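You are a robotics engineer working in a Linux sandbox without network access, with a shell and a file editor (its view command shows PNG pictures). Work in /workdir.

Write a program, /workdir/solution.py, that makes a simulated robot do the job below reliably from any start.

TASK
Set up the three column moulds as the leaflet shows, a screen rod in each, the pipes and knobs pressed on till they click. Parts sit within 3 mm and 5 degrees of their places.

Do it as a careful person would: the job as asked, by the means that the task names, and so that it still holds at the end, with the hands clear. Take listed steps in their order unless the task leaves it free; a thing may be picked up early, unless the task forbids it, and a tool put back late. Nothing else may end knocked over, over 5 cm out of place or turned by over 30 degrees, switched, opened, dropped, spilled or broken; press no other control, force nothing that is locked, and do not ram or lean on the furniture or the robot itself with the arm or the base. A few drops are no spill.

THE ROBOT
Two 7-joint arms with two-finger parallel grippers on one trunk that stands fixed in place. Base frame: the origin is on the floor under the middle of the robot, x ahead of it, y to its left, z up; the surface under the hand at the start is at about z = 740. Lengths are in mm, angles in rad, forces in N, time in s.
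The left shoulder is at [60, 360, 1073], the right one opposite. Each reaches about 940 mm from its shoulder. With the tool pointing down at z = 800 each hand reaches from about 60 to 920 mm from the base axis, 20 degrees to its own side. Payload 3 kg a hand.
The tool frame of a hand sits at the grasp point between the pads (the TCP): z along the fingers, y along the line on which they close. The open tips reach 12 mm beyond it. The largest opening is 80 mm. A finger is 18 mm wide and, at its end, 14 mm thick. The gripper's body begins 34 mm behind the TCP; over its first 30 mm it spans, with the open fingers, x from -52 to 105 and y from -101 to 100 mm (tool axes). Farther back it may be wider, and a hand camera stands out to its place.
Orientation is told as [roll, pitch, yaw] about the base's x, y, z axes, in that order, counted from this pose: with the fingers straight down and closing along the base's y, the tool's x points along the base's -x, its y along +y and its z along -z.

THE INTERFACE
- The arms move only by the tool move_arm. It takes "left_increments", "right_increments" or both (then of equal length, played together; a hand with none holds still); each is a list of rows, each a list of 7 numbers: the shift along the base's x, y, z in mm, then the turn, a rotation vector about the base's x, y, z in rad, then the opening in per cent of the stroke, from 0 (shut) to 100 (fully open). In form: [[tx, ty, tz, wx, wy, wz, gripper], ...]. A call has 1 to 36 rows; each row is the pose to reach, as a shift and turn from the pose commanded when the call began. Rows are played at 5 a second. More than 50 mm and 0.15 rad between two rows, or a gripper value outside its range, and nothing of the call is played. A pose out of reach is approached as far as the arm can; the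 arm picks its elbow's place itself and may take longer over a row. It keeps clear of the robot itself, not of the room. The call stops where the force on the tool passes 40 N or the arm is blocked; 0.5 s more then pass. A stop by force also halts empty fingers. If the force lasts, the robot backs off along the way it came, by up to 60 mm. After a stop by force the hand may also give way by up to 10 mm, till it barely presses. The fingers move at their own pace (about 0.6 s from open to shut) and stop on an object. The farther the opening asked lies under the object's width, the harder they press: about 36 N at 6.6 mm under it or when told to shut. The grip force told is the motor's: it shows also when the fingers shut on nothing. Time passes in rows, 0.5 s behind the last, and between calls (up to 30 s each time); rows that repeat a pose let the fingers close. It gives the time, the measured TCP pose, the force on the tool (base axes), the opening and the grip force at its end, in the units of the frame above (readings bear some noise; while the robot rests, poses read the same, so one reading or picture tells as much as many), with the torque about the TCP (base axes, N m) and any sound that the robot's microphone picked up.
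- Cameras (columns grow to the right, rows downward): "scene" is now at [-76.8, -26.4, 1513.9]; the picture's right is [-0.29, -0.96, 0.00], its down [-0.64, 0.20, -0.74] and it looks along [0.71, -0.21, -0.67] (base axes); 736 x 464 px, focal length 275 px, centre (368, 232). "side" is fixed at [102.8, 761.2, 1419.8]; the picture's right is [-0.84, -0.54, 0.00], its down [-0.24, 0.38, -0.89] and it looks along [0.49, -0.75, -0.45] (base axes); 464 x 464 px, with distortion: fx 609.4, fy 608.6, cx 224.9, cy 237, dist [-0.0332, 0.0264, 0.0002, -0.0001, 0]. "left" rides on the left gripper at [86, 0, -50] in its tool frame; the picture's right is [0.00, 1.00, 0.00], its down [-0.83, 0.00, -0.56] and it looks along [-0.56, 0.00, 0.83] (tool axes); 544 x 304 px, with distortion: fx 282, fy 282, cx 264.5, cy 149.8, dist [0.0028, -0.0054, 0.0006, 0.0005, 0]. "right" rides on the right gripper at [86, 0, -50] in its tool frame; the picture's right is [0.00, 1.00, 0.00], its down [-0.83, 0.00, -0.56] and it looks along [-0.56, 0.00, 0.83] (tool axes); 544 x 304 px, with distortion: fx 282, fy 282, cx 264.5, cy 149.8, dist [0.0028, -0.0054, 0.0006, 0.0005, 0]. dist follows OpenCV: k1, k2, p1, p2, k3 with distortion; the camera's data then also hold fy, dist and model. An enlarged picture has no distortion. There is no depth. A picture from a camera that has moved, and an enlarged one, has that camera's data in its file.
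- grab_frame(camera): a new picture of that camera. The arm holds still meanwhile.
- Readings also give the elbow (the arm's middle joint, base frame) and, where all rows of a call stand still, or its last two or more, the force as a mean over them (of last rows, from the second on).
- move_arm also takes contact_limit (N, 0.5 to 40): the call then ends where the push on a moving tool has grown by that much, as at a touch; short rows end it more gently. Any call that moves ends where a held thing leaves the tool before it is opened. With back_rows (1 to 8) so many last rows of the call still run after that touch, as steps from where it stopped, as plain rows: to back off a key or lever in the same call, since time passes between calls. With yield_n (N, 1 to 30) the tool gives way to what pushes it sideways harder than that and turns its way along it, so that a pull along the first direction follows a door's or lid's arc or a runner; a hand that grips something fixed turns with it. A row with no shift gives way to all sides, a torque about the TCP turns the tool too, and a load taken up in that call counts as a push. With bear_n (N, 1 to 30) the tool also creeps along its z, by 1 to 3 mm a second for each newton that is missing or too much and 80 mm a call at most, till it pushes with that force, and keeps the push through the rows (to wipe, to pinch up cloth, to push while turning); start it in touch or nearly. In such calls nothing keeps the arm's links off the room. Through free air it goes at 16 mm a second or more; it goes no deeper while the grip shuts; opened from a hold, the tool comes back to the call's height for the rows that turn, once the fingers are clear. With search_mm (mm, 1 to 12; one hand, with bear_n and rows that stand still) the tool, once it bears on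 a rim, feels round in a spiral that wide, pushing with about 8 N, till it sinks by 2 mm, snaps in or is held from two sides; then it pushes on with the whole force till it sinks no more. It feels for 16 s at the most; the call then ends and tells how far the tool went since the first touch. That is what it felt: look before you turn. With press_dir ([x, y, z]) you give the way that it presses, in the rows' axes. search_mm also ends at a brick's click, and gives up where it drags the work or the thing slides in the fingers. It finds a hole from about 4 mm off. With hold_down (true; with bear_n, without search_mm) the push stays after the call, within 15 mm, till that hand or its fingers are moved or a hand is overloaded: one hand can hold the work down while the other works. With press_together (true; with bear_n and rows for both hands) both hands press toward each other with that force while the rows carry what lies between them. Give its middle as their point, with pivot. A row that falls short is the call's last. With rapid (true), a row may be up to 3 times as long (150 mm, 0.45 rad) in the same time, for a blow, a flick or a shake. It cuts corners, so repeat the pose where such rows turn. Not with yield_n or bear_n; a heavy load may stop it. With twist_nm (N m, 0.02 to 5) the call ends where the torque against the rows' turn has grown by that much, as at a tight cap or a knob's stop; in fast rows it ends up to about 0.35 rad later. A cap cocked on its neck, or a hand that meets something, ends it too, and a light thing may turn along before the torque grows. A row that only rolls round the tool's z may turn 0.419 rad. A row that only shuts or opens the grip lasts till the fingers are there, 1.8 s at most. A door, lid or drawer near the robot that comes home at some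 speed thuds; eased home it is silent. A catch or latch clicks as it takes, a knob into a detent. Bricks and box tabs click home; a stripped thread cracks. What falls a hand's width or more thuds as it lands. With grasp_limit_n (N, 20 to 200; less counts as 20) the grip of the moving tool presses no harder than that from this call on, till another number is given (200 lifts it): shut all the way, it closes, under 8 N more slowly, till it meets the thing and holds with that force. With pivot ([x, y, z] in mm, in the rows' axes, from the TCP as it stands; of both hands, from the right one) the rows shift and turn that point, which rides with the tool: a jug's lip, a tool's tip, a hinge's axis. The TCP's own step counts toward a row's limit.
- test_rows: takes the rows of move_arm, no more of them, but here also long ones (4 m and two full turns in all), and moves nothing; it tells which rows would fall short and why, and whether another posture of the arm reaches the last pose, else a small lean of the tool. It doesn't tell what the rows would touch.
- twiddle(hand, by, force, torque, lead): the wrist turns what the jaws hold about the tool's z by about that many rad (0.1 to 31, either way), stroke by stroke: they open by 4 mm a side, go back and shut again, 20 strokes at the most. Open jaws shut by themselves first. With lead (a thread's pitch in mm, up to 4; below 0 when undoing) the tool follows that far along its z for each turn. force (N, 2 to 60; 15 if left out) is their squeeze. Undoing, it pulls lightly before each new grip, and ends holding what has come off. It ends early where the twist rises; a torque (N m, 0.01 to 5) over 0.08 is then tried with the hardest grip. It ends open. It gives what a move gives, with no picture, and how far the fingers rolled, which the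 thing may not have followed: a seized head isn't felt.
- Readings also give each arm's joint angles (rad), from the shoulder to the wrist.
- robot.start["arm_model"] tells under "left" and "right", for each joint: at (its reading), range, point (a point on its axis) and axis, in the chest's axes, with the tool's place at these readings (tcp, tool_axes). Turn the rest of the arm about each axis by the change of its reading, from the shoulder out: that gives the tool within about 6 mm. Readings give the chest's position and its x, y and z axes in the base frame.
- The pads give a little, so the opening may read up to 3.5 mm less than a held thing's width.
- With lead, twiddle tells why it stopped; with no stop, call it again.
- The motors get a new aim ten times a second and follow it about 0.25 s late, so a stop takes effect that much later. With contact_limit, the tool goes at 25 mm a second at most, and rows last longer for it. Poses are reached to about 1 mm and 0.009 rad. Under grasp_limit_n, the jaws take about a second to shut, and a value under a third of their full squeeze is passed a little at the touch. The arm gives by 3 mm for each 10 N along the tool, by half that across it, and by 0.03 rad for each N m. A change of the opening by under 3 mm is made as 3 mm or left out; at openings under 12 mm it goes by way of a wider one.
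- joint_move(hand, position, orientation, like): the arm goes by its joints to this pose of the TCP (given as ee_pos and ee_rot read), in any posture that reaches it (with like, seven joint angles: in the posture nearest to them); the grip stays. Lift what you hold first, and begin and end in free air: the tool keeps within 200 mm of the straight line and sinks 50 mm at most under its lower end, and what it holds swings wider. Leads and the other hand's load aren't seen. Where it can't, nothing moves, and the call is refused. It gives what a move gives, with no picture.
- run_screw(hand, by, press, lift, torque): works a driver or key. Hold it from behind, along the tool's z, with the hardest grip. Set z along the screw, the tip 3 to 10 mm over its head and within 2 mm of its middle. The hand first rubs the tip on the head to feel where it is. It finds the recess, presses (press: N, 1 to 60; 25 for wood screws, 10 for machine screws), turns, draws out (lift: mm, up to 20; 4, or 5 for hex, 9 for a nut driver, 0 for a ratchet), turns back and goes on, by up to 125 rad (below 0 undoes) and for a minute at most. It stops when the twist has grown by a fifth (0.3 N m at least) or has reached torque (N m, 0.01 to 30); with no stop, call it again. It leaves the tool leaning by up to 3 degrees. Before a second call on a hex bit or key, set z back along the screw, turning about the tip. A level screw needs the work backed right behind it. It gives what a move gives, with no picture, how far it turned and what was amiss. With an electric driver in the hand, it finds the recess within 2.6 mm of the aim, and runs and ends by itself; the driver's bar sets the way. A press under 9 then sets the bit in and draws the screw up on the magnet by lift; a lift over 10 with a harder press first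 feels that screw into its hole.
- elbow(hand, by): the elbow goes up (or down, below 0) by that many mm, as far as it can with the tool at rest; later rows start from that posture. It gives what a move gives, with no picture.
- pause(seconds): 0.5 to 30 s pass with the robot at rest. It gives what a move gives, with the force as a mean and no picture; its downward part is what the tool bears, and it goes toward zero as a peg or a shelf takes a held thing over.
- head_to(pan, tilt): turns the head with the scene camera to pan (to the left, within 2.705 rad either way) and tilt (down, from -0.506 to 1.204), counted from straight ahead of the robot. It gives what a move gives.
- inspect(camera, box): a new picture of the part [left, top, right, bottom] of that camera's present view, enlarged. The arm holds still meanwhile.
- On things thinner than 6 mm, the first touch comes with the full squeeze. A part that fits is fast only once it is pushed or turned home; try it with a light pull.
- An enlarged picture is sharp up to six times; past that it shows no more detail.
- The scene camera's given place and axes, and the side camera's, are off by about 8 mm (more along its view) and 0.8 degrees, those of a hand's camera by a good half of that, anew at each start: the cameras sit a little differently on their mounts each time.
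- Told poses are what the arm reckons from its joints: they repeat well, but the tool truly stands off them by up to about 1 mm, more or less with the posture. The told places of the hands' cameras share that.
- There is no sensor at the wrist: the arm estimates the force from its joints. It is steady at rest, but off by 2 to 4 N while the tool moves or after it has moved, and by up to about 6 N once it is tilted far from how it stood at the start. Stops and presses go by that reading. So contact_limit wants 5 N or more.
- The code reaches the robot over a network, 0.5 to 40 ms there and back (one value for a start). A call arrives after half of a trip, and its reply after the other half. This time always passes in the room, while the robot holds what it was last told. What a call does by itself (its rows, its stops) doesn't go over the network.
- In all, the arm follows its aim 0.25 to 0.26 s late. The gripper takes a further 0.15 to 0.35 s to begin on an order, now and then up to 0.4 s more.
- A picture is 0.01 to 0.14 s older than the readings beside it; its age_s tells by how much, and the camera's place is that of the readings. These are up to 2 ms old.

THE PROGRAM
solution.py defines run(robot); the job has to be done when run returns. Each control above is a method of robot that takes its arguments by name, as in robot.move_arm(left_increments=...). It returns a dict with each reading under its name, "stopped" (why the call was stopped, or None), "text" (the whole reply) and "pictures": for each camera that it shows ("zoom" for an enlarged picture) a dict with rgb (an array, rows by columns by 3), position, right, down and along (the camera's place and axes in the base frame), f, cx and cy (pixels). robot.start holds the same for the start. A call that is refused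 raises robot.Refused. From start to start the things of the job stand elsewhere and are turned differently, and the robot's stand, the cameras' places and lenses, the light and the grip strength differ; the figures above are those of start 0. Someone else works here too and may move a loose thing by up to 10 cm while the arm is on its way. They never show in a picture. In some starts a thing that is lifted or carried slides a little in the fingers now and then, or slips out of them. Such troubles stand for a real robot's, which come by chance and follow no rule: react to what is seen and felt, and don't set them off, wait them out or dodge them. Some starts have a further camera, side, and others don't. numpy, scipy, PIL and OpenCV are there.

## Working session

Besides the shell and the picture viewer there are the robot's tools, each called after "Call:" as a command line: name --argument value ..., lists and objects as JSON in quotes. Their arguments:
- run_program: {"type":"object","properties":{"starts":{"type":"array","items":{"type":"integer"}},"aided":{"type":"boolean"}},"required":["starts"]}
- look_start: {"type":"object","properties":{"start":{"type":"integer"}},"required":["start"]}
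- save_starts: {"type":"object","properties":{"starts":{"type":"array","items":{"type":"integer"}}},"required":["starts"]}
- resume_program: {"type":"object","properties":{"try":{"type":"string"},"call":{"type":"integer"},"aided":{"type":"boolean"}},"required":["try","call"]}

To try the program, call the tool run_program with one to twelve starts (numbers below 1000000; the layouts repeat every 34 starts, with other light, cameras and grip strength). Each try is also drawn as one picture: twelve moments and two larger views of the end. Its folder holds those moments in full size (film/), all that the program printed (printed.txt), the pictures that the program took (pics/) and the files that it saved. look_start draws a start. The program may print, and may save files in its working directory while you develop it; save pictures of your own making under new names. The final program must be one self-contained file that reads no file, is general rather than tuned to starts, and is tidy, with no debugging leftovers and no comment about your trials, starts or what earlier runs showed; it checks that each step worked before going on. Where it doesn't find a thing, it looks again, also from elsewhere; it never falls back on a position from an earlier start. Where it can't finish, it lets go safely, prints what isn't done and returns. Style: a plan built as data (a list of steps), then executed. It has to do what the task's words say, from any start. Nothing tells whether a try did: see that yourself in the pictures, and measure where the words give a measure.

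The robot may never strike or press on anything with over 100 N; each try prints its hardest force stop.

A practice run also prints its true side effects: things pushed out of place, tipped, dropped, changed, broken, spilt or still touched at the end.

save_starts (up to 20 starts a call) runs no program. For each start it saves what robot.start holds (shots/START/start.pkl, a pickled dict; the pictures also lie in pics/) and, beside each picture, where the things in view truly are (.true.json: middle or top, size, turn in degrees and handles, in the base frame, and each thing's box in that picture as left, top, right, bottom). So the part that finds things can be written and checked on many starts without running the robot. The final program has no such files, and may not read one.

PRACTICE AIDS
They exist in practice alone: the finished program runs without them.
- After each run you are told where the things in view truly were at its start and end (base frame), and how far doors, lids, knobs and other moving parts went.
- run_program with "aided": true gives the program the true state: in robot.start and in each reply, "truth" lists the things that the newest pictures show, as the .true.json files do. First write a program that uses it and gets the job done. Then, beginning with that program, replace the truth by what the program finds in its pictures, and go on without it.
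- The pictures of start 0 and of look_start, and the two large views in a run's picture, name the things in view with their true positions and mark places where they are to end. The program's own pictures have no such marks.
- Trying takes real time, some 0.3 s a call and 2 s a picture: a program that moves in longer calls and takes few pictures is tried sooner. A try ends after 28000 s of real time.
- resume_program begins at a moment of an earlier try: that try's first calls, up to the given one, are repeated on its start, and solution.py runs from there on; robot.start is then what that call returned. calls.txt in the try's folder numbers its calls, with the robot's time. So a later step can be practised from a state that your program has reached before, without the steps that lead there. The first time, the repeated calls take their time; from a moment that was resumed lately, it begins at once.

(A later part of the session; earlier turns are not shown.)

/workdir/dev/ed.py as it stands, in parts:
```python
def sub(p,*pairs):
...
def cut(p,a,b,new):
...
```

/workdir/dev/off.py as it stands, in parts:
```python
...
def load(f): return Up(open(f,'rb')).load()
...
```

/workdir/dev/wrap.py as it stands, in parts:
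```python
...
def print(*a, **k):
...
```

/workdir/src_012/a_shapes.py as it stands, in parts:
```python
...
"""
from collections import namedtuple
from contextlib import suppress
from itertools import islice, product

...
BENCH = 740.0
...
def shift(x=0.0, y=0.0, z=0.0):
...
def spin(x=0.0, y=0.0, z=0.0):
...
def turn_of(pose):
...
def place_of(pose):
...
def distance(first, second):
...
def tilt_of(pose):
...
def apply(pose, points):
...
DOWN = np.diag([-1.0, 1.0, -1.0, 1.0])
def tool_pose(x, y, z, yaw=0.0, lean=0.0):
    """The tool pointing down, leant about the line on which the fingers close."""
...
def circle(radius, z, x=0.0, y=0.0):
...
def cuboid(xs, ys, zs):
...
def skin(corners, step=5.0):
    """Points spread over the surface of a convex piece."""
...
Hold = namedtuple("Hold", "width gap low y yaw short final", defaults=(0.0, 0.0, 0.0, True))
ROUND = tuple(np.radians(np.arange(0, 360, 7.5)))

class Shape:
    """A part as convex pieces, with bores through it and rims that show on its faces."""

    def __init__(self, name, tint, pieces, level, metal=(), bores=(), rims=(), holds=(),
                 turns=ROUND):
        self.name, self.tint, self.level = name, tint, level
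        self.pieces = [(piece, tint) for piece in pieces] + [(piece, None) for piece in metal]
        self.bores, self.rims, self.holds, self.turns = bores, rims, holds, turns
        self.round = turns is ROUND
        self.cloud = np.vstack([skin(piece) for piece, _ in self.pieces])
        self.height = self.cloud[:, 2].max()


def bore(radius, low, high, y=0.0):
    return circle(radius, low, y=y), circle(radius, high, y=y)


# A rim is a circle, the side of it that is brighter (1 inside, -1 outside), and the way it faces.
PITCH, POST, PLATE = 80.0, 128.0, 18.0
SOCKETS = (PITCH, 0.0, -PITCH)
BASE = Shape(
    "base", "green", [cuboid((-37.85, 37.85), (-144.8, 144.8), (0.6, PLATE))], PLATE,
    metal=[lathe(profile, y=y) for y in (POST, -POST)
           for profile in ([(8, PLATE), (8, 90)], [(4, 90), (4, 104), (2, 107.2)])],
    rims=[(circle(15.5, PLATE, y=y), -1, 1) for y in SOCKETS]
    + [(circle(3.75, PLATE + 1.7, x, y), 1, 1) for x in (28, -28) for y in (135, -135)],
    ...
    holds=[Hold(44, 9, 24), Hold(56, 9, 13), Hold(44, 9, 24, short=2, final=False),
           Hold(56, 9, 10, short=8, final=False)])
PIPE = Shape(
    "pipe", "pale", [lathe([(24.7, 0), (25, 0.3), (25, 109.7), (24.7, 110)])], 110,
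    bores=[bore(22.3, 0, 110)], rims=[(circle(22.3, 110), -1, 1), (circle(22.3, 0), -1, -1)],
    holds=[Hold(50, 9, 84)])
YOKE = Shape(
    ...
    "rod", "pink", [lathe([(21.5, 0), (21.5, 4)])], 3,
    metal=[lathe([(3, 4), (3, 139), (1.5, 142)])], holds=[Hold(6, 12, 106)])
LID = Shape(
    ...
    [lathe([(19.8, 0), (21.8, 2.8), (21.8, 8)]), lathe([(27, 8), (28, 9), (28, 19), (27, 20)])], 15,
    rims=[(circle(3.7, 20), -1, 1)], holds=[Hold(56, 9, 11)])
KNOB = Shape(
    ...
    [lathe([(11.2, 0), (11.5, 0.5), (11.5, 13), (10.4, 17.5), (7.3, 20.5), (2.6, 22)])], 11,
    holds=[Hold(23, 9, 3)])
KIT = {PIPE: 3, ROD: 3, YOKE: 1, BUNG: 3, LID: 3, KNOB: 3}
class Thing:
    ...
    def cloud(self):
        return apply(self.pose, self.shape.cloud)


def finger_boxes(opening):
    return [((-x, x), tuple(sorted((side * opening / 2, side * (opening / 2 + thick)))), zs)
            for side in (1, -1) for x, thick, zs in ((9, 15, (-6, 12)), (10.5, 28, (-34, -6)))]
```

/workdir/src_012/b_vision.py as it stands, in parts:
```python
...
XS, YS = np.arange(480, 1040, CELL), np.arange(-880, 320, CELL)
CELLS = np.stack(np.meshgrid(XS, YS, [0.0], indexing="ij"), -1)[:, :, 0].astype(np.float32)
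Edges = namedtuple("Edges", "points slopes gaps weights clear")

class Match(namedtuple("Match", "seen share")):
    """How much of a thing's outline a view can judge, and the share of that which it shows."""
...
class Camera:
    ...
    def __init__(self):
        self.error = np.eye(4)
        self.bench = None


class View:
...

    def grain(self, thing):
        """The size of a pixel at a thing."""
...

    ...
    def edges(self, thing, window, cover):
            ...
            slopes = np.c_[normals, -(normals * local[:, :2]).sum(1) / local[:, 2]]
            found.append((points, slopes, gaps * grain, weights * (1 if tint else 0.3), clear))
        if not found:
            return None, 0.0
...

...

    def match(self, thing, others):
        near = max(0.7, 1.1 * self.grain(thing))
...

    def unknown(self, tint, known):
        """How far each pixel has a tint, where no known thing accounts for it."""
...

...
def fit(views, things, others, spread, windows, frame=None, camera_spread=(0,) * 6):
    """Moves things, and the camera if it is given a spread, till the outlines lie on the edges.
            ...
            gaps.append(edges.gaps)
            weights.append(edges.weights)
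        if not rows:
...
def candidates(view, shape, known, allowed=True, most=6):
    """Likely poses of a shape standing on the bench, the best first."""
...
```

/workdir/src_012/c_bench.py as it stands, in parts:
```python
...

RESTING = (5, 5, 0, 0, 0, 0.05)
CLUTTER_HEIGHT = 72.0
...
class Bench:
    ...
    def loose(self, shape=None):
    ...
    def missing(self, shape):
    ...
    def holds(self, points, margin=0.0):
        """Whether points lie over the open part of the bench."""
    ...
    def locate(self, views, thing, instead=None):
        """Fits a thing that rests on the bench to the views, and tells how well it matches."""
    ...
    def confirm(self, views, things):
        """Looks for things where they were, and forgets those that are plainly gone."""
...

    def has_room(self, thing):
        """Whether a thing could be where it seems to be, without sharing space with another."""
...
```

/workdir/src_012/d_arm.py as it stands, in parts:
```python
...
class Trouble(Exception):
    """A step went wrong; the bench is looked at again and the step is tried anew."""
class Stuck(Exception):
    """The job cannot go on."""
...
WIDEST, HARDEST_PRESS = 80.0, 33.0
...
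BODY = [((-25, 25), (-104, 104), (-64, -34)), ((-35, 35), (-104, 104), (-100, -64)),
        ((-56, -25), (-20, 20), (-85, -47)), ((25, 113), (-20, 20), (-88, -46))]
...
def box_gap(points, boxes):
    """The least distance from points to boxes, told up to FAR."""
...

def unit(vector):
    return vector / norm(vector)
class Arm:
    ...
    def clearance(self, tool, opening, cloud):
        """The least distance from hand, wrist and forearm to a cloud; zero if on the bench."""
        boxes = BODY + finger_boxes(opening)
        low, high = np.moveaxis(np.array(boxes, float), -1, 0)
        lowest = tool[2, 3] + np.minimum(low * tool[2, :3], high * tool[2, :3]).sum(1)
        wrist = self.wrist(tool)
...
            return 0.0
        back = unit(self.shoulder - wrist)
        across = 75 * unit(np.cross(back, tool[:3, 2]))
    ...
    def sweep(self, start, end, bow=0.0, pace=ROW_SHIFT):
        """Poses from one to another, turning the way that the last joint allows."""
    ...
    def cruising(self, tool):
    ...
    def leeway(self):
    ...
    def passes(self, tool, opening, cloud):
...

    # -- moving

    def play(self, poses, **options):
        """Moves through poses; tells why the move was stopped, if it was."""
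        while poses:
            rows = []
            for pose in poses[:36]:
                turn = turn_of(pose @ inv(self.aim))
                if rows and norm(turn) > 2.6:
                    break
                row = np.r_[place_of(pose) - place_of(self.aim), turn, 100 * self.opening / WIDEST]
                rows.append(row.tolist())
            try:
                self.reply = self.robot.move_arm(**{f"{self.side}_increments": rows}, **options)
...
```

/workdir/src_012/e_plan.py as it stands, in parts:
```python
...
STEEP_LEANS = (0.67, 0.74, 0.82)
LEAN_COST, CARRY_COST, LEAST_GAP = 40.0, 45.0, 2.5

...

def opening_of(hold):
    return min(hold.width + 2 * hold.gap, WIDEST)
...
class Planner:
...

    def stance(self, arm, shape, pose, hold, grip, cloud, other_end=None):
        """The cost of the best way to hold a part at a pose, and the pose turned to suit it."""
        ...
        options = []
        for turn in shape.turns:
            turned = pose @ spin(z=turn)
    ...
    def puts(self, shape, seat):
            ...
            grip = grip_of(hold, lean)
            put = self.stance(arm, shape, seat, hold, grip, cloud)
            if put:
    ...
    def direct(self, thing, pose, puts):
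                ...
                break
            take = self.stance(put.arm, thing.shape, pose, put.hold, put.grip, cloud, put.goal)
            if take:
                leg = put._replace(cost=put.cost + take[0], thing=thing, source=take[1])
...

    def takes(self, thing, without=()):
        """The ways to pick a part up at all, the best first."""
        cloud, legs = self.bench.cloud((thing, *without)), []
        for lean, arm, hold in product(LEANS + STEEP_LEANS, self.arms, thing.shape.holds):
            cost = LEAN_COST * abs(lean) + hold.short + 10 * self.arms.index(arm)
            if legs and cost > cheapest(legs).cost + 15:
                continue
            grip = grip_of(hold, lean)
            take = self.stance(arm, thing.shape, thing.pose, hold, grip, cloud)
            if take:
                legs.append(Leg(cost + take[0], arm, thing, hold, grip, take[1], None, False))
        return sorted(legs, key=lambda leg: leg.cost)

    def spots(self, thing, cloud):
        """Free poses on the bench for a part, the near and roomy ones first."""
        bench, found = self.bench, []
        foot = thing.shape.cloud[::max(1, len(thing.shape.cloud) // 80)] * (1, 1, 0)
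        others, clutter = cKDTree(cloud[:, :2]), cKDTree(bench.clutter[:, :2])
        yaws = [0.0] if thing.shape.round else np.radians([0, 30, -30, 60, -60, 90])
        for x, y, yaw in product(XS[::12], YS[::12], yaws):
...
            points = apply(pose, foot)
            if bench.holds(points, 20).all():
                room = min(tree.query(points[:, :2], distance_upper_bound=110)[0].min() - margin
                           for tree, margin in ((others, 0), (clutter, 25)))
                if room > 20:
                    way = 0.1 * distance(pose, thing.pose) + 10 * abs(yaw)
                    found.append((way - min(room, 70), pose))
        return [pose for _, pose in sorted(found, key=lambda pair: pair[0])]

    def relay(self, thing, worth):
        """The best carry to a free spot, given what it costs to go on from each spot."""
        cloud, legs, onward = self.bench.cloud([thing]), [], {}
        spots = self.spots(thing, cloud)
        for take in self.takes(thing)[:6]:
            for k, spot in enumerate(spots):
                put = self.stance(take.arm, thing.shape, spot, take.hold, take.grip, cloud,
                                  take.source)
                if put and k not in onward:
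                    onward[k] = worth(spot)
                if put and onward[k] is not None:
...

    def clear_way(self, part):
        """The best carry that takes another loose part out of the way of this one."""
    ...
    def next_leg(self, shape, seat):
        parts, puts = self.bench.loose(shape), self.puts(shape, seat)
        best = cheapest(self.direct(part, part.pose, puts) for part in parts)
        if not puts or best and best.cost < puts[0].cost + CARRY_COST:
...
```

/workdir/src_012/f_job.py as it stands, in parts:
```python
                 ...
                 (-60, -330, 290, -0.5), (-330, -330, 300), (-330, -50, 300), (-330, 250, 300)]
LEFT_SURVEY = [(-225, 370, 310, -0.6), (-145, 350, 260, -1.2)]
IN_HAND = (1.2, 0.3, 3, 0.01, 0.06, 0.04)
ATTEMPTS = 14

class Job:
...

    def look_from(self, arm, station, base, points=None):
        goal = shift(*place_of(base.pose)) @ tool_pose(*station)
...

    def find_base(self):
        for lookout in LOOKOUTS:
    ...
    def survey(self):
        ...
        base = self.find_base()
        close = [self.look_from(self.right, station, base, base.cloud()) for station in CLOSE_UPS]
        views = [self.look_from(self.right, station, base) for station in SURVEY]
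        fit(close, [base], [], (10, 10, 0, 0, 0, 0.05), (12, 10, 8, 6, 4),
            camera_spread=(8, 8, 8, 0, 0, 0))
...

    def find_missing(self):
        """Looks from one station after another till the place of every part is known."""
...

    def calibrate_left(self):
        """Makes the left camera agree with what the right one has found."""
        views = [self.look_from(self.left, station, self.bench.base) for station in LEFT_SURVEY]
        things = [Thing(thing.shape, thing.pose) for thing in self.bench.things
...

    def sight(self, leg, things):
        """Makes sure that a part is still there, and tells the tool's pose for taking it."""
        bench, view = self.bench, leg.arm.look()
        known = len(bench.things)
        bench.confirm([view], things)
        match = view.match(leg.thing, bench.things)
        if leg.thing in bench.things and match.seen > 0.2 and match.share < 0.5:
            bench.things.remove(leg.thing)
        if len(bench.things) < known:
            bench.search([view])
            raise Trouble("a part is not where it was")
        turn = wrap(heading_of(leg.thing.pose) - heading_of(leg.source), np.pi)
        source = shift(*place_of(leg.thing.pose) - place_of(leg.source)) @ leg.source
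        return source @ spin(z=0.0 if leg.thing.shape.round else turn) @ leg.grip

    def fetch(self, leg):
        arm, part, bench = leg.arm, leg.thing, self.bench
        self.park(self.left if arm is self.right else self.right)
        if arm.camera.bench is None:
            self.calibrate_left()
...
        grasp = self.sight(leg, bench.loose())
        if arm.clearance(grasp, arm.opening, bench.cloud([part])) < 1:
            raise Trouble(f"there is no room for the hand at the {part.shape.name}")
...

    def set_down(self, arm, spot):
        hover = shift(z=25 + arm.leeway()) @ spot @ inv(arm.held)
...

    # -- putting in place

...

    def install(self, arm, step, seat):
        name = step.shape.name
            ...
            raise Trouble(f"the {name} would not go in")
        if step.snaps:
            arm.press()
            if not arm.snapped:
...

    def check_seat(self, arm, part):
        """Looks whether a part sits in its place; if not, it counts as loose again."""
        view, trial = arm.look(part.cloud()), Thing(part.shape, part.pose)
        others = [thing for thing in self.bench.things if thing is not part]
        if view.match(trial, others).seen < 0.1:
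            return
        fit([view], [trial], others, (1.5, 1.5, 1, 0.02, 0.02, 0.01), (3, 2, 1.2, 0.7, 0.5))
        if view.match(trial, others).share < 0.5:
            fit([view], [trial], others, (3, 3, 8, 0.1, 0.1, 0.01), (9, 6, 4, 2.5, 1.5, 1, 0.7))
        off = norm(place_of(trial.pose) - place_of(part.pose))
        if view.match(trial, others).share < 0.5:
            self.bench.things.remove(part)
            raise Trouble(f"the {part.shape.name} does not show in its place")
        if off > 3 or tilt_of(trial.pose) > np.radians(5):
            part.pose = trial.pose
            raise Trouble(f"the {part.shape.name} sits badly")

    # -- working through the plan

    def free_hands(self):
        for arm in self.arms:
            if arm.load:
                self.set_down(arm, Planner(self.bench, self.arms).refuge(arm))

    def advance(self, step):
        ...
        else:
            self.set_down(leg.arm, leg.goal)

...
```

View /workdir/pics/m.png

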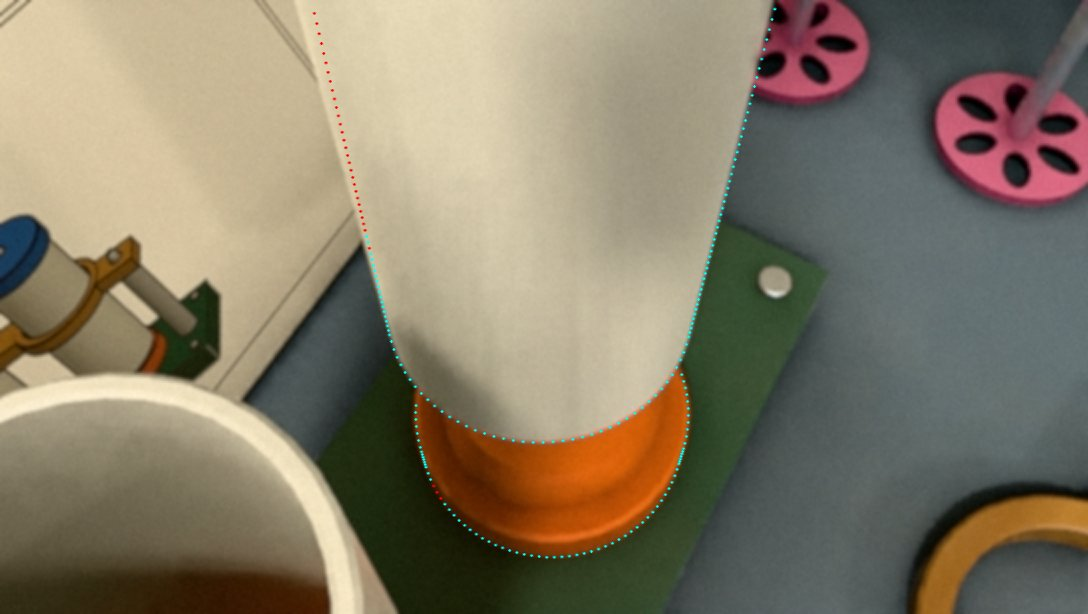

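```bash
cd /workdir && grep -B3 -A9 "lower False" runs/012_start11/log.txt | cut -c1-150 | grep -B4 -A8 -m3 "lower False.*foot \[.* [0-9][0-9]\.[0-9]* *\]" | head -24; cat > /tmp/e2.py <<'E'
exec(open('dev/ed.py').read())
# ---------------- shapes
cut('src/a_shapes.py','class Shape:','def bore(','''class Shape:
    """A part as convex pieces, with bores through it and rims that show on its faces.

    When it has fallen over it comes to rest in one of its `lies` (degrees from upright), and is
    taken by its `waist`. Let go no more than `sway` degrees from upright, it rights itself.
    """

    def __init__(self, name, tint, pieces, level, metal=(), bores=(), rims=(), holds=(),
                 turns=ROUND, lies=(), waist=None, sway=0):
        self.name, self.tint, self.level, self.body, self.metal = name, tint, level, pieces, metal
        self.pieces = [(piece, tint) for piece in pieces] + [(piece, None) for piece in metal]
        self.bores, self.rims, self.holds, self.turns = bores, rims, holds, turns
        self.lies, self.waist, self.sway = np.radians(lies), waist, np.radians(sway)
        self.round = turns is ROUND
        self.corners = np.vstack([*pieces, *metal])
        self.cloud = np.vstack([skin(piece) for piece, _ in self.pieces])
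        self.height = self.corners[:, 2].max()

    def lie(self, tilt):
        """The pose in which the part touches the ground at a tilt, its middle over the origin."""
        pose = spin(y=tilt) @ shift(z=-self.height / 2)
        return shift(z=-apply(pose, self.corners)[:, 2].min()) @ pose


''')
sub('src/a_shapes.py',
("Hold(56, 9, 10, short=8, final=False)])","Hold(56, 9, 10, short=8, final=False)],\n    lies=(36, 90, 123, 180), waist=Hold(56, 9, 6), sway=50)"),
("holds=[Hold(50, 9, 84)])","holds=[Hold(50, 9, 84)], lies=(90,), waist=Hold(50, 9, 80), sway=8)"),
("holds=[Hold(6, 12, 106)])","holds=[Hold(6, 12, 106)],\n    lies=(97.8,), waist=Hold(6, 12, 68), sway=6)"),
("holds=[Hold(56, 9, 11)])","holds=[Hold(56, 9, 11)],\n    lies=(90, 180), waist=Hold(56, 9, 3), sway=50)"),
("holds=[Hold(23, 9, 3)])","holds=[Hold(23, 9, 3)], lies=(90,), waist=Hold(23, 9, 0), sway=25)"),
("""        return apply(self.pose, self.shape.cloud)
""","""        return apply(self.pose, self.shape.cloud)

    def middle(self):
        return apply(self.pose, (0, 0, self.shape.height / 2))

    def fallen(self):
        return self.shape.round and tilt_of(self.pose) > 0.45
"""))
# ---------------- vision
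sub('src/b_vision.py',
('"points slopes gaps weights clear")','"points slopes gaps weights clear metal")'),
("""    def grain(self, thing):""","""    def ground(self, pixels, height):
        \"\"\"The points at a height that show at some pixels.\"\"\"
        pose, flat = self.pose(), (pixels - self.centre) / self.f
        rays = flat @ pose[:3, :2].T + pose[:3, 2]
        return pose[:3, 3] + rays * (height - pose[2, 3]) / np.minimum(rays[..., 2:], -0.01)

    def grain(self, thing):"""),
("""            found.append((points, slopes, gaps * grain, weights * (1 if tint else 0.3), clear))
""","""            metal = np.full(len(points), tint is None)
            found.append((points, slopes, gaps * grain, weights, clear, metal))
"""),
("weights.append(edges.weights)","weights.append(edges.weights * np.where(edges.metal, 0.3, 1))"))
cut('src/b_vision.py','    def match(','    def unknown(','''    def match(self, thing, others, metal=False):
        """How well a thing's coloured pieces, or else its metal ones, show where it is put."""
        near = max(0.7, 1.1 * self.grain(thing))
        cover = self.cover([other for other in others if other is not thing])
        edges, seen = self.edges(thing, near, cover)
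        judged = [] if edges is None else edges.metal if metal else edges.clear
        if np.sum(judged) < 12:
            return Match(0.0, 0.0)
        shows = (abs(edges.gaps) < near) & (edges.weights > 0.3)
        return Match(1.0 if metal else seen, shows[judged].mean())

''')
s=open('src/b_vision.py').read()+'''

def centroid(mask):
    moments = cv2.moments(mask, binaryImage=True)
    return np.array([moments["m10"], moments["m01"]]) / moments["m00"]


def explain(view, shape, patch, valid):
    """The poses, standing or fallen, in which a shape covers a patch of the picture best."""
    headings = np.linspace(0, 2 * np.pi, max(24, int(0.6 * np.ptp(shape.corners))), endpoint=False)
    centre, found = centroid(patch), []
    for tilt in (0, *shape.lies):
        rated = []
        for heading in headings[:1 if shape.round and tilt % np.pi == 0 else None]:
            thing = Thing(shape, shift(z=BENCH) @ spin(z=heading) @ shape.lie(tilt))
            middle = apply(thing.pose, np.vstack(shape.body).mean(0))
            target, now = view.ground(centre, middle[2]), middle
            for _ in range(2):
                thing.pose = shift(*target - now) @ thing.pose
                mask = view.mask(thing, shape.body) & valid
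                now = view.ground(centroid(mask), middle[2]) if mask.any() else target
            rated.append(((mask & patch).sum() / (mask | patch).sum(), thing.pose))
        rated.sort(key=lambda pair: -pair[0])
        found += rated[:20 if shape.metal else 4]
    best = max(overlap for overlap, _ in found)
    return [pose for overlap, pose in found if overlap > max(0.45, best - 0.2)]


def guesses(view, shape, known, valid):
    """Poses in which a shape would account for the patches of its colour in a view."""
    valid = np.uint8(valid & (view.cover(known) == 0))
    tinted = cv2.morphologyEx(np.uint8(view.unknown(shape.tint, known) > 0.5), cv2.MORPH_CLOSE,
                              np.ones((3, 3)))
    _, labels, stats, centres = cv2.connectedComponentsWithStats(tinted & valid)
    grains = norm(view.ground(centres, BENCH) - place_of(view.pose()), axis=1) / view.f
    widths = np.sort(np.ptp(np.vstack(shape.body), axis=0))
    sizes = stats[:, cv2.CC_STAT_AREA] * grains ** 2 / (widths[1] * widths[2])
    return [pose for label in np.nonzero((sizes > 0.06) & (sizes < 2))[0] if label
            for pose in explain(view, shape, np.uint8(labels == label), valid)]
'''
open('src/b_vision.py','w').write(s)
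# ---------------- bench
sub('src/c_bench.py',
("RESTING = (5, 5, 0, 0, 0, 0.05)","RESTING, LEANING = (5, 5, 0, 0, 0, 0.08), (5, 5, 8, 0.2, 0.2, 0.1)"),
("""    def has_room(""","""    def guesses(self, view, shape):
        pixels = np.moveaxis(np.indices(view.size)[::-1], 0, -1)
        return guesses(view, shape, self.things, self.holds(view.ground(pixels, BENCH)))

    def suspects(self, view, shape):
        \"\"\"What may be a missing part, standing or fallen, the likeliest first.\"\"\"
        poses = candidates(view, shape, self.things, self.holds(CELLS, -10))
        trials = [Thing(shape, pose) for pose in poses + self.guesses(view, shape)]
        rated = [(self.locate([view], trial), trial) for trial in trials]
        found = []
        for match, trial in sorted(rated, key=lambda pair: -pair[0].merit):
            if (match.share > 0.55 and match.merit > 0.3 and self.has_room(trial)
                    and all(norm(trial.middle() - other.middle()) > 20 + shape.height
                            for other in found)):
                found.append(trial)
        return found

    def rate(self, views, thing):
        \"\"\"The share of a thing's outline that several views show where it is put.\"\"\"
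        matches = [view.match(thing, self.things, metal) for view in views
                   for metal in {False, bool(thing.shape.metal)}]
        return sum(match.merit for match in matches) / (sum(match.seen for match in matches) + 0.1)

    def identify(self, views, suspect):
        \"\"\"Tells from close views how a suspect lies, and adds it if it is the part.\"\"\"
        shape = suspect.shape
        trials = [Thing(shape, pose) for view in views for pose in self.guesses(view, shape)]
        trials = [suspect] + [trial for trial in trials
                              if norm(trial.middle() - suspect.middle()) < 30 + shape.height]
        for spread in (RESTING, LEANING):
            for trial in trials:
                fit(views, [trial], self.things, spread, (9, 6, 4, 2.5, 1.5, 1, 0.7))
            trials = sorted(trials, key=lambda trial: 0.03 * trial.fallen()
                            - self.rate(views, trial))[:10]
            share = self.rate(views, trials[0])
            if share > 0.8:
                break
        if share > 0.62 and self.has_room(trials[0]):
            self.things.append(trials[0])

    def has_room("""))
# ---------------- arm
sub('src/d_arm.py',
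("""    # -- moving

""","""    def reaches(self, stops):
        \"\"\"Asks the robot whether its joints allow the way to each of some poses in turn.\"\"\"
        marks = [self.aim] + [pose for stop in stops
                              for pose in (self.cruising(stop), stop, self.cruising(stop))]
        poses = [pose for start, end in zip(marks, marks[1:])
                 for pose in self.sweep(start, end, pace=100)[:0:-4][::-1]]
        rows = {f"{self.side}_increments": [self.row(pose) for pose in poses[:36]]}
        try:
            return "fall short" not in self.robot.test_rows(**rows)["text"]
        except self.robot.Refused:
            return False

    # -- moving

    def row(self, pose):
        return np.r_[place_of(pose) - place_of(self.aim), turn_of(pose @ inv(self.aim)),
                     100 * self.opening / WIDEST].tolist()

"""),
("""            rows = []
            for pose in poses[:36]:
                turn = turn_of(pose @ inv(self.aim))
                if rows and norm(turn) > 2.6:
                    break
                row = np.r_[place_of(pose) - place_of(self.aim), turn, 100 * self.opening / WIDEST]
                rows.append(row.tolist())
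""","""            rows = list(takewhile(lambda row: norm(row[3:6]) < 2.6, map(self.row, poses[:36])))
"""))
sub('src/a_shapes.py',("islice, product","islice, product, takewhile"))
# ---------------- planner
sub('src/e_plan.py',
("""def opening_of(hold):""","""def fallen_grips(part):
    \"\"\"Yields the ways to take a fallen part so that leaning the hand turns it toward upright.\"\"\"
    shape, poses = part.shape, [part.pose]
    if shape is PIPE:
        poses.append(part.pose @ shift(z=shape.height) @ spin(y=np.pi))
    for pose in poses:
        heading = np.arctan2(pose[1, 2], pose[0, 2])
        pose = shift(*place_of(pose)) @ spin(z=heading) @ spin(y=tilt_of(pose))
        waist = apply(pose, (0, 0, shape.waist.low + 12))
        for lean, yaw in product(np.radians(range(-56, 57, 7)), (heading, heading + np.pi)):
            tool = tool_pose(*waist, yaw, lean)
            lift = lift_off_bench(tool)
            grip = inv(pose) @ shift(z=lift) @ tool
            if lift < 8.5 and box_gap(apply(inv(grip), shape.cloud), BODY) > 3:
                yield LEAN_COST * abs(lean) + 1.5 * lift, pose, grip


def opening_of(hold):"""),
("""    def stance(self, arm, shape, pose, hold, grip, cloud, other_end=None):""","""    def stance(self, arm, turns, pose, hold, grip, cloud, other_end=None):"""),
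("for turn in shape.turns:","for turn in turns:"),
("self.stance(arm, shape, seat,","self.stance(arm, shape.turns, seat,"),
("""            take = self.stance(put.arm, thing.shape, pose, put.hold, put.grip, cloud, put.goal)
""","""            take = self.stance(put.arm, thing.shape.turns, pose, put.hold, put.grip, cloud,
                               put.goal)
"""))
cut('src/e_plan.py','    def takes(','    def clear_way(','''    def takes(self, thing, without=()):
        """The ways to pick a part up at all, the best first."""
        shape, cloud, legs = thing.shape, self.bench.cloud((thing, *without)), []
        if thing.fallen():
            turns = ROUND[::2] if tilt_of(thing.pose) > 3.1 else [0.0]
            ways = [(*way, shape.waist) for way in fallen_grips(thing)]
        else:
            turns = shape.turns
            ways = [(LEAN_COST * abs(lean) + hold.short, thing.pose, grip_of(hold, lean), hold)
                    for lean, hold in product(LEANS + STEEP_LEANS, shape.holds)]
        for (cost, pose, grip, hold), arm in product(ways, self.arms):
            cost += 10 * self.arms.index(arm)
            if legs and not thing.fallen() and cost > cheapest(legs).cost + 15:
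                continue
            take = self.stance(arm, turns, pose, hold, grip, cloud)
            if take:
                legs.append(Leg(cost + take[0], arm, thing, hold, grip, take[1], None, False))
        return sorted(legs, key=lambda leg: leg.cost)

    def spots(self, thing, cloud):
        """Free poses on the bench for a part, the near and roomy ones first."""
        bench, shape, found = self.bench, thing.shape, []
        foot = shape.cloud[::max(1, len(shape.cloud) // 80)] * (1, 1, 0)
        if thing.fallen():
            foot = np.vstack([foot, circle(max(shape.height / 2, 35), 0)])
        others, clutter = cKDTree(cloud[:, :2]), cKDTree(bench.clutter[:, :2])
        yaws = [0.0] if shape.round else np.radians([0, 30, -30, 60, -60, 90])
        for x, y, yaw in product(XS[::12], YS[::12], yaws):
            pose = shift(x, y, BENCH) @ spin(z=yaw)
            points = apply(pose, foot)
            if bench.holds(points, 20).all():
                room = min(tree.query(points[:, :2], distance_upper_bound=110)[0].min() - margin
                           for tree, margin in ((others, 0), (clutter, 25)))
                if room > 20:
                    way = 0.1 * distance(pose, thing.pose) + 10 * abs(yaw)
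                    found.append((way - min(room, 70), pose))
        return [pose for _, pose in sorted(found, key=lambda pair: pair[0])]

    def landings(self, take, tilt, spots, cloud):
        """Yields carries that leave a part at one of some spots, as low as the hand allows."""
        lie = take.thing.shape.lie(tilt)
        lie = shift(z=lift_off_bench(shift(z=BENCH) @ lie @ take.grip)) @ lie
        for k, spot in enumerate(spots):
            put = self.stance(take.arm, take.thing.shape.turns, spot, take.hold, lie @ take.grip,
                              cloud, take.source @ inv(lie))
            if put:
                cost = take.cost + put[0] + 0.03 * distance(spot, take.source)
                yield k, take._replace(cost=CARRY_COST + cost, goal=put[1] @ lie)

    def relay(self, thing, worth):
        """The best carry to a free spot, given what it costs to go on from each spot."""
        cloud, legs, onward = self.bench.cloud([thing]), [], {}
        spots, tilt = self.spots(thing, cloud), tilt_of(thing.pose) * thing.fallen()
        for take in self.takes(thing)[:6]:
            for k, leg in self.landings(take, tilt, spots, cloud):
                if k not in onward:
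                    onward[k] = worth(leg.goal)
                if onward[k] is not None:
                    legs.append(leg._replace(cost=leg.cost + onward[k]))
                if len(legs) >= 10:
                    break
            if legs:
                break
        return cheapest(legs)

    def righting(self, part):
        """The best carry that turns a fallen part upright, or else as near to that as can be."""
        shape, cloud, options = part.shape, self.bench.cloud([part]), []
        now, spots = tilt_of(part.pose), self.spots(part, cloud)[:60]
        tilts = [(100 * tilt, tilt) for tilt in np.linspace(0, shape.sway, 4)]
        tilts += [(200 + 50 * tilt, tilt) for tilt in (*shape.lies, *shape.lies + 0.1)
                  if shape.sway < tilt < now - 0.3]
        for take, (cost, tilt) in product(self.takes(part), tilts + [(500, now)]):
            tool = shift(z=BENCH) @ shape.lie(tilt) @ take.grip
            lift, lean = lift_off_bench(tool), tilt_of(tool @ DOWN)
            if lift < 9 and lean < STEEPEST:
                options.append((take.cost + cost + 2 * lift + LEAN_COST * lean ** 2, take, tilt))
        for _, take, tilt in sorted(options, key=lambda option: option[0])[:40]:
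            legs = [leg for _, leg in islice(self.landings(take, tilt, spots, cloud), 6)]
            for leg in sorted(legs, key=lambda leg: leg.cost)[:2]:
                if leg.arm.reaches([leg.source @ leg.grip, leg.goal @ leg.grip]):
                    return leg
        return self.clear_way(part)

    def refuge(self, arm):
        """A free spot for the part that an arm holds."""
        part, cloud = Thing(arm.load.shape, arm.pose() @ arm.held), self.bench.cloud()
        take = Leg(0.0, arm, part, arm.hold, inv(arm.held), part.pose, None, False)
        legs = self.landings(take, tilt_of(part.pose) * part.fallen(), self.spots(part, cloud),
                             cloud)
        best = cheapest(leg for _, leg in islice(legs, 10))
        if best is None:
            raise Stuck(f"there is no room to set the {part.shape.name} down")
        return best.goal

''')
sub('src/e_plan.py',
("LEAN_COST, CARRY_COST, LEAST_GAP = 40.0, 45.0, 2.5","LEAN_COST, CARRY_COST, LEAST_GAP, STEEPEST = 40.0, 45.0, 2.5, 1.3"),
("""        parts, puts = self.bench.loose(shape), self.puts(shape, seat)
""","""        for part in filter(Thing.fallen, self.bench.loose()):
            leg = self.righting(part)
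            if leg:
                return leg
        parts = [part for part in self.bench.loose(shape) if not part.fallen()]
        puts = self.puts(shape, seat)
"""))
sub('src/d_arm.py',
("""        boxes = BODY + finger_boxes(opening)
        low, high = np.moveaxis(np.array(boxes, float), -1, 0)
        lowest = tool[2, 3] + np.minimum(low * tool[2, :3], high * tool[2, :3]).sum(1)
        wrist = self.wrist(tool)
        if lowest.min() < BENCH + 2 or min(*lowest[:len(BODY)], wrist[2] - 60) < BENCH + 5:
            return 0.0
""","""        boxes, wrist = BODY + finger_boxes(opening), self.wrist(tool)
        if lift_off_bench(tool) > 0.5 or wrist[2] < BENCH + 65:
            return 0.0
"""),
("""def unit(vector):""","""def lift_off_bench(tool):
    \"\"\"How far a tool has to be raised for the fingers and the hand to stay off the bench.\"\"\"
    lifts = [0.0]
    for boxes, margin in ((finger_boxes(WIDEST), 2.5), (BODY, 5.5)):
        lowest = (np.array(boxes) * tool[2, :3, None]).min(2).sum(1).min()
        lifts.append(BENCH + margin - tool[2, 3] - lowest)
    return max(lifts)


def unit(vector):"""))
# ---------------- job
cut('src/f_job.py','    def look_from(','    def find_base(','''    def look_from(self, arm, origin, station, points=None):
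        goal = arm.within_reach(origin @ tool_pose(*station), 5)
        for _ in range(4 if self.bench else 0):
            if not arm.passes(goal, WIDEST, self.bench.cloud()):
                goal = arm.within_reach(shift(z=25) @ goal, 5)
        arm.travel(goal, self.bench, WIDEST)
        return arm.look(points)

''')
sub('src/f_job.py',
("""        close = [self.look_from(self.right, station, base, base.cloud()) for station in CLOSE_UPS]
        views = [self.look_from(self.right, station, base) for station in SURVEY]
""","""        self.origin = self.focus = shift(*place_of(base.pose))
        close = [self.look_from(self.right, self.origin, station, base.cloud())
                 for station in CLOSE_UPS]
        views = [self.look_from(self.right, self.origin, station) for station in SURVEY]
"""),
("        self.bench = None\n        self.placed = {}\n","        self.bench = self.origin = self.focus = None\n        self.placed, self.misses = {}, Counter()\n"),
("self.look_from(self.left, station, self.bench.base)","self.look_from(self.left, self.origin, station)"),
("ATTEMPTS = 14","# Where a part is aimed, along the hand's x and y, after each time that it would not go in.\nRETRIES = ((0, 0), (1.2, 0), (-1.2, 0), (0, 0), (0, 1.2), (0, -1.2))\nATTEMPTS = 14"))
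sub('src/a_shapes.py',("import namedtuple","import Counter, namedtuple"))
cut('src/f_job.py','    def find_missing(','    def calibrate_left(','''    def examine(self, suspect):
        """Looks closely and from three sides at what may be a part, to tell how it lies."""
        arm, middle, views = self.right, suspect.middle(), []
        outward = np.arctan2(*(middle - arm.shoulder)[1::-1])
        round_it = np.vstack([suspect.cloud()[::9] + step for step in cuboid(*[(-22, 22)] * 3)])
        self.park(self.left)
        for turn in (-0.8, 0, 0.8):
            with suppress(Trouble):
                origin = shift(*middle[:2], BENCH) @ spin(z=outward + turn)
                views.append(self.look_from(arm, origin, INSPECTION, round_it))
        if views:
            self.bench.identify(views, suspect)

    def find_missing(self):
        """Looks from one station after another till the place of every part is known."""
        bench, views = self.bench, []
        stations = sorted(SURVEY, key=lambda station: distance(
            self.origin @ shift(station[0] + 130, station[1]), self.focus)) + SECOND_SURVEY
        for station in stations:
            if not any(map(bench.missing, KIT)):
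                break
            self.park(self.left)
            try:
                view = self.look_from(self.right, self.origin, station)
            except Trouble:
                continue
            views.append(view)
            bench.confirm([view], bench.loose())
            for shape in filter(bench.missing, KIT):
                for suspect in bench.suspects(view, shape)[:3]:
                    if bench.missing(shape) and bench.has_room(suspect):
                        self.examine(suspect)
        return views

''')
cut('src/f_job.py','    def sight(','        if arm.clearance(grasp','''    def sight(self, leg, things):
        """Makes sure that a part is still there, and tells the tool's pose for taking it."""
        bench, view = self.bench, leg.arm.look()
        known = len(bench.things)
        bench.confirm([view], things)
        match = view.match(leg.thing, bench.things)
        if leg.thing in bench.things and match.seen > 0.2 and match.share < 0.5:
            bench.things.remove(leg.thing)
        if len(bench.things) < known:
            raise Trouble("a part is not where it was")
        return leg.thing.pose @ leg.grip

    def fetch(self, leg):
        arm, part, bench = leg.arm, leg.thing, self.bench
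        part.pose = self.focus = leg.source
        self.park(self.left if arm is self.right else self.right)
        if arm.camera.bench is None:
            self.calibrate_left()
        arm.travel(arm.cruising(leg.source @ leg.grip), bench, opening_of(leg.hold))
        grasp = self.sight(leg, bench.loose())
''')
cut('src/f_job.py','    def set_down(','    # -- putting in place','''    def set_down(self, arm, spot, doubtful=False):
        """Leaves a part on the bench; if there is doubt about how it then lies, it is examined."""
        part, hover = arm.load, shift(z=25 + min(arm.leeway(), 36)) @ spot @ inv(arm.held)
        arm.travel(arm.within_reach(hover), self.bench)
        with suppress(Trouble):
            self.study_load(arm, arm.look(apply(arm.pose() @ arm.held, part.shape.cloud)))
        arm.nudge(shift(z=12) @ spot @ inv(arm.held))
        arm.lower(14)
        if (arm.pose() @ arm.held)[2, 3] > spot[2, 3] + 6:
            raise Trouble(f"the {part.shape.name} touched something above the bench")
        self.let_go(arm, spot)
        if doubtful:
            self.focus = spot
            self.bench.things.remove(part)
            self.examine(part)

''')
cut('src/f_job.py','    def install(','        if step.snaps:\n            arm.press','''    def enter(self, arm, step, goal):
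        """Lowers the part from its mouth to its seat; tells whether it went in."""
        def height():
            return (arm.pose() @ arm.held)[2, 3] - goal[2, 3]

        caught = False
        if not step.shape.round:
            # A long part that catches at one end swings in the fingers, with no force to feel.
            arm.lower(height() - step.entry + 6)
            view = arm.look(apply(arm.pose() @ arm.held, step.shape.cloud))
            caught = tilt_of(self.study_load(arm, view).pose) > 0.03
        if not caught:
            arm.lower(height() - (step.drop or -1.5))
            if height() < step.drop + (5 if step.snaps else 2.5):
                return True
        arm.move(z=step.entry + 22 - height())
        return False

    def install(self, arm, step, seat):
        name = step.shape.name
        hover = step.entry + max(26, arm.leeway() + 10)
        arm.travel(arm.within_reach(shift(z=hover) @ seat @ inv(arm.held)), self.bench)
        self.focus, arm.snapped = seat, False
        for _ in range(4):
            goal = self.take_aim(arm, step, seat)
            aside = arm.aim[:3, :2] @ RETRIES[self.misses[step] % len(RETRIES)]
            self.line_up(arm, shift(*aside[:2], step.entry) @ goal)
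            if self.enter(arm, step, goal):
                break
            self.misses[step] += 1
        else:
            raise Trouble(f"the {name} would not go in")
''')
sub('src/f_job.py',
("LEFT_SURVEY =","INSPECTION = (-75, 0, 200)\nLEFT_SURVEY ="),
("self.set_down(arm, Planner(self.bench, self.arms).refuge(arm))","self.set_down(arm, Planner(self.bench, self.arms).refuge(arm), doubtful=True)"),
("self.set_down(leg.arm, leg.goal)","self.set_down(leg.arm, leg.goal, doubtful=leg.thing.fallen())"))
cut('src/f_job.py','    def check_seat(','    # -- working through','''    def check_seat(self, arm, part):
        """Looks whether a part sits in its place; if not, it counts as loose again."""
        view, trial = arm.look(part.cloud()), Thing(part.shape, part.pose)
        others = [thing for thing in self.bench.things if thing is not part]
        for spread, windows in (((1.5, 1.5, 1, 0.02, 0.02, 0.01), (3, 2, 1.2, 0.7, 0.5)),
                                ((3, 3, 8, 0.1, 0.1, 0.01), (9, 6, 4, 2.5, 1.5, 1, 0.7))):
            fit([view], [trial], others, spread, windows)
            match = view.match(trial, others, metal=bool(part.shape.metal))
            if match.seen < 0.1:
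                return
            if match.share > 0.5:
                break
        else:
            self.bench.things.remove(part)
            raise Trouble(f"the {part.shape.name} does not show in its place")
        if norm(trial.middle() - part.middle()) > 3 or tilt_of(trial.pose) > np.radians(5):
            part.pose = trial.pose
            raise Trouble(f"the {part.shape.name} sits badly")

''')
E
python /tmp/e2.py && python build.py dev && cat > dev/t19.py <<'E'
exec(open('dev/off.py').read())
import collections
S=collections.defaultdict(list)
for d in sorted(glob.glob('runs/012_*')):
  for f in sorted(glob.glob(d+'/v*_seat.jpg')):
    v=view(d+'/view_%s.pkl'%f[-13:-9]); part=v.things[-1]; t=Thing(part.shape,part.pose); O=v.things[:-1]
    fit([v],[t],O,(1.5, 1.5, 1, 0.02, 0.02, 0.01), (3, 2, 1.2, 0.7, 0.5)); m=v.match(t,O,bool(t.shape.metal))
    w=Thing(part.shape,shift(0,12,0)@part.pose); fit([v],[w],O,(1.5, 1.5, 1, 0.02, 0.02, 0.01), (3, 2, 1.2, 0.7, 0.5))
    S[t.shape.name].append([*m,norm(t.middle()-part.middle()),np.degrees(tilt_of(t.pose)),v.match(w,O,bool(t.shape.metal)).share])
for k,x in S.items(): x=np.array(x); print(k,len(x),'min',x.min(0),'med',np.median(x,0),'max',x.max(0))
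E
python dev/t19.py
```

```text
1783 lines
bung 36 min [0.09 0.97 0.18 0.02 0.  ] med [1.   1.   0.87 0.12 0.07] max [1.   1.   1.87 0.49 0.38]
pipe 36 min [0.69 0.84 0.25 0.07 0.14] med [0.87 0.91 0.78 0.14 0.34] max [0.98 1.   1.88 0.35 0.71]
yoke 11 min [0.11 0.89 0.35 0.04 0.19] med [0.12 0.95 0.8  0.15 0.32] max [0.13 1.   1.16 0.53 0.42]
rod 33 min [1.   0.99 0.21 0.06 0.28] med [1.   1.   0.61 0.22 0.42] max [1.   1.   1.63 0.59 0.73]
lid 33 min [0.72 0.87 0.13 0.03 0.06] med [0.77 0.97 0.81 0.1  0.11] max [0.81 1.   1.72 0.35 0.81]
knob 33 min [0.93 0.67 0.24 0.01 0.01] med [0.94 0.96 1.15 0.14 0.2 ] max [0.95 1.   2.3  0.44 0.43]
```

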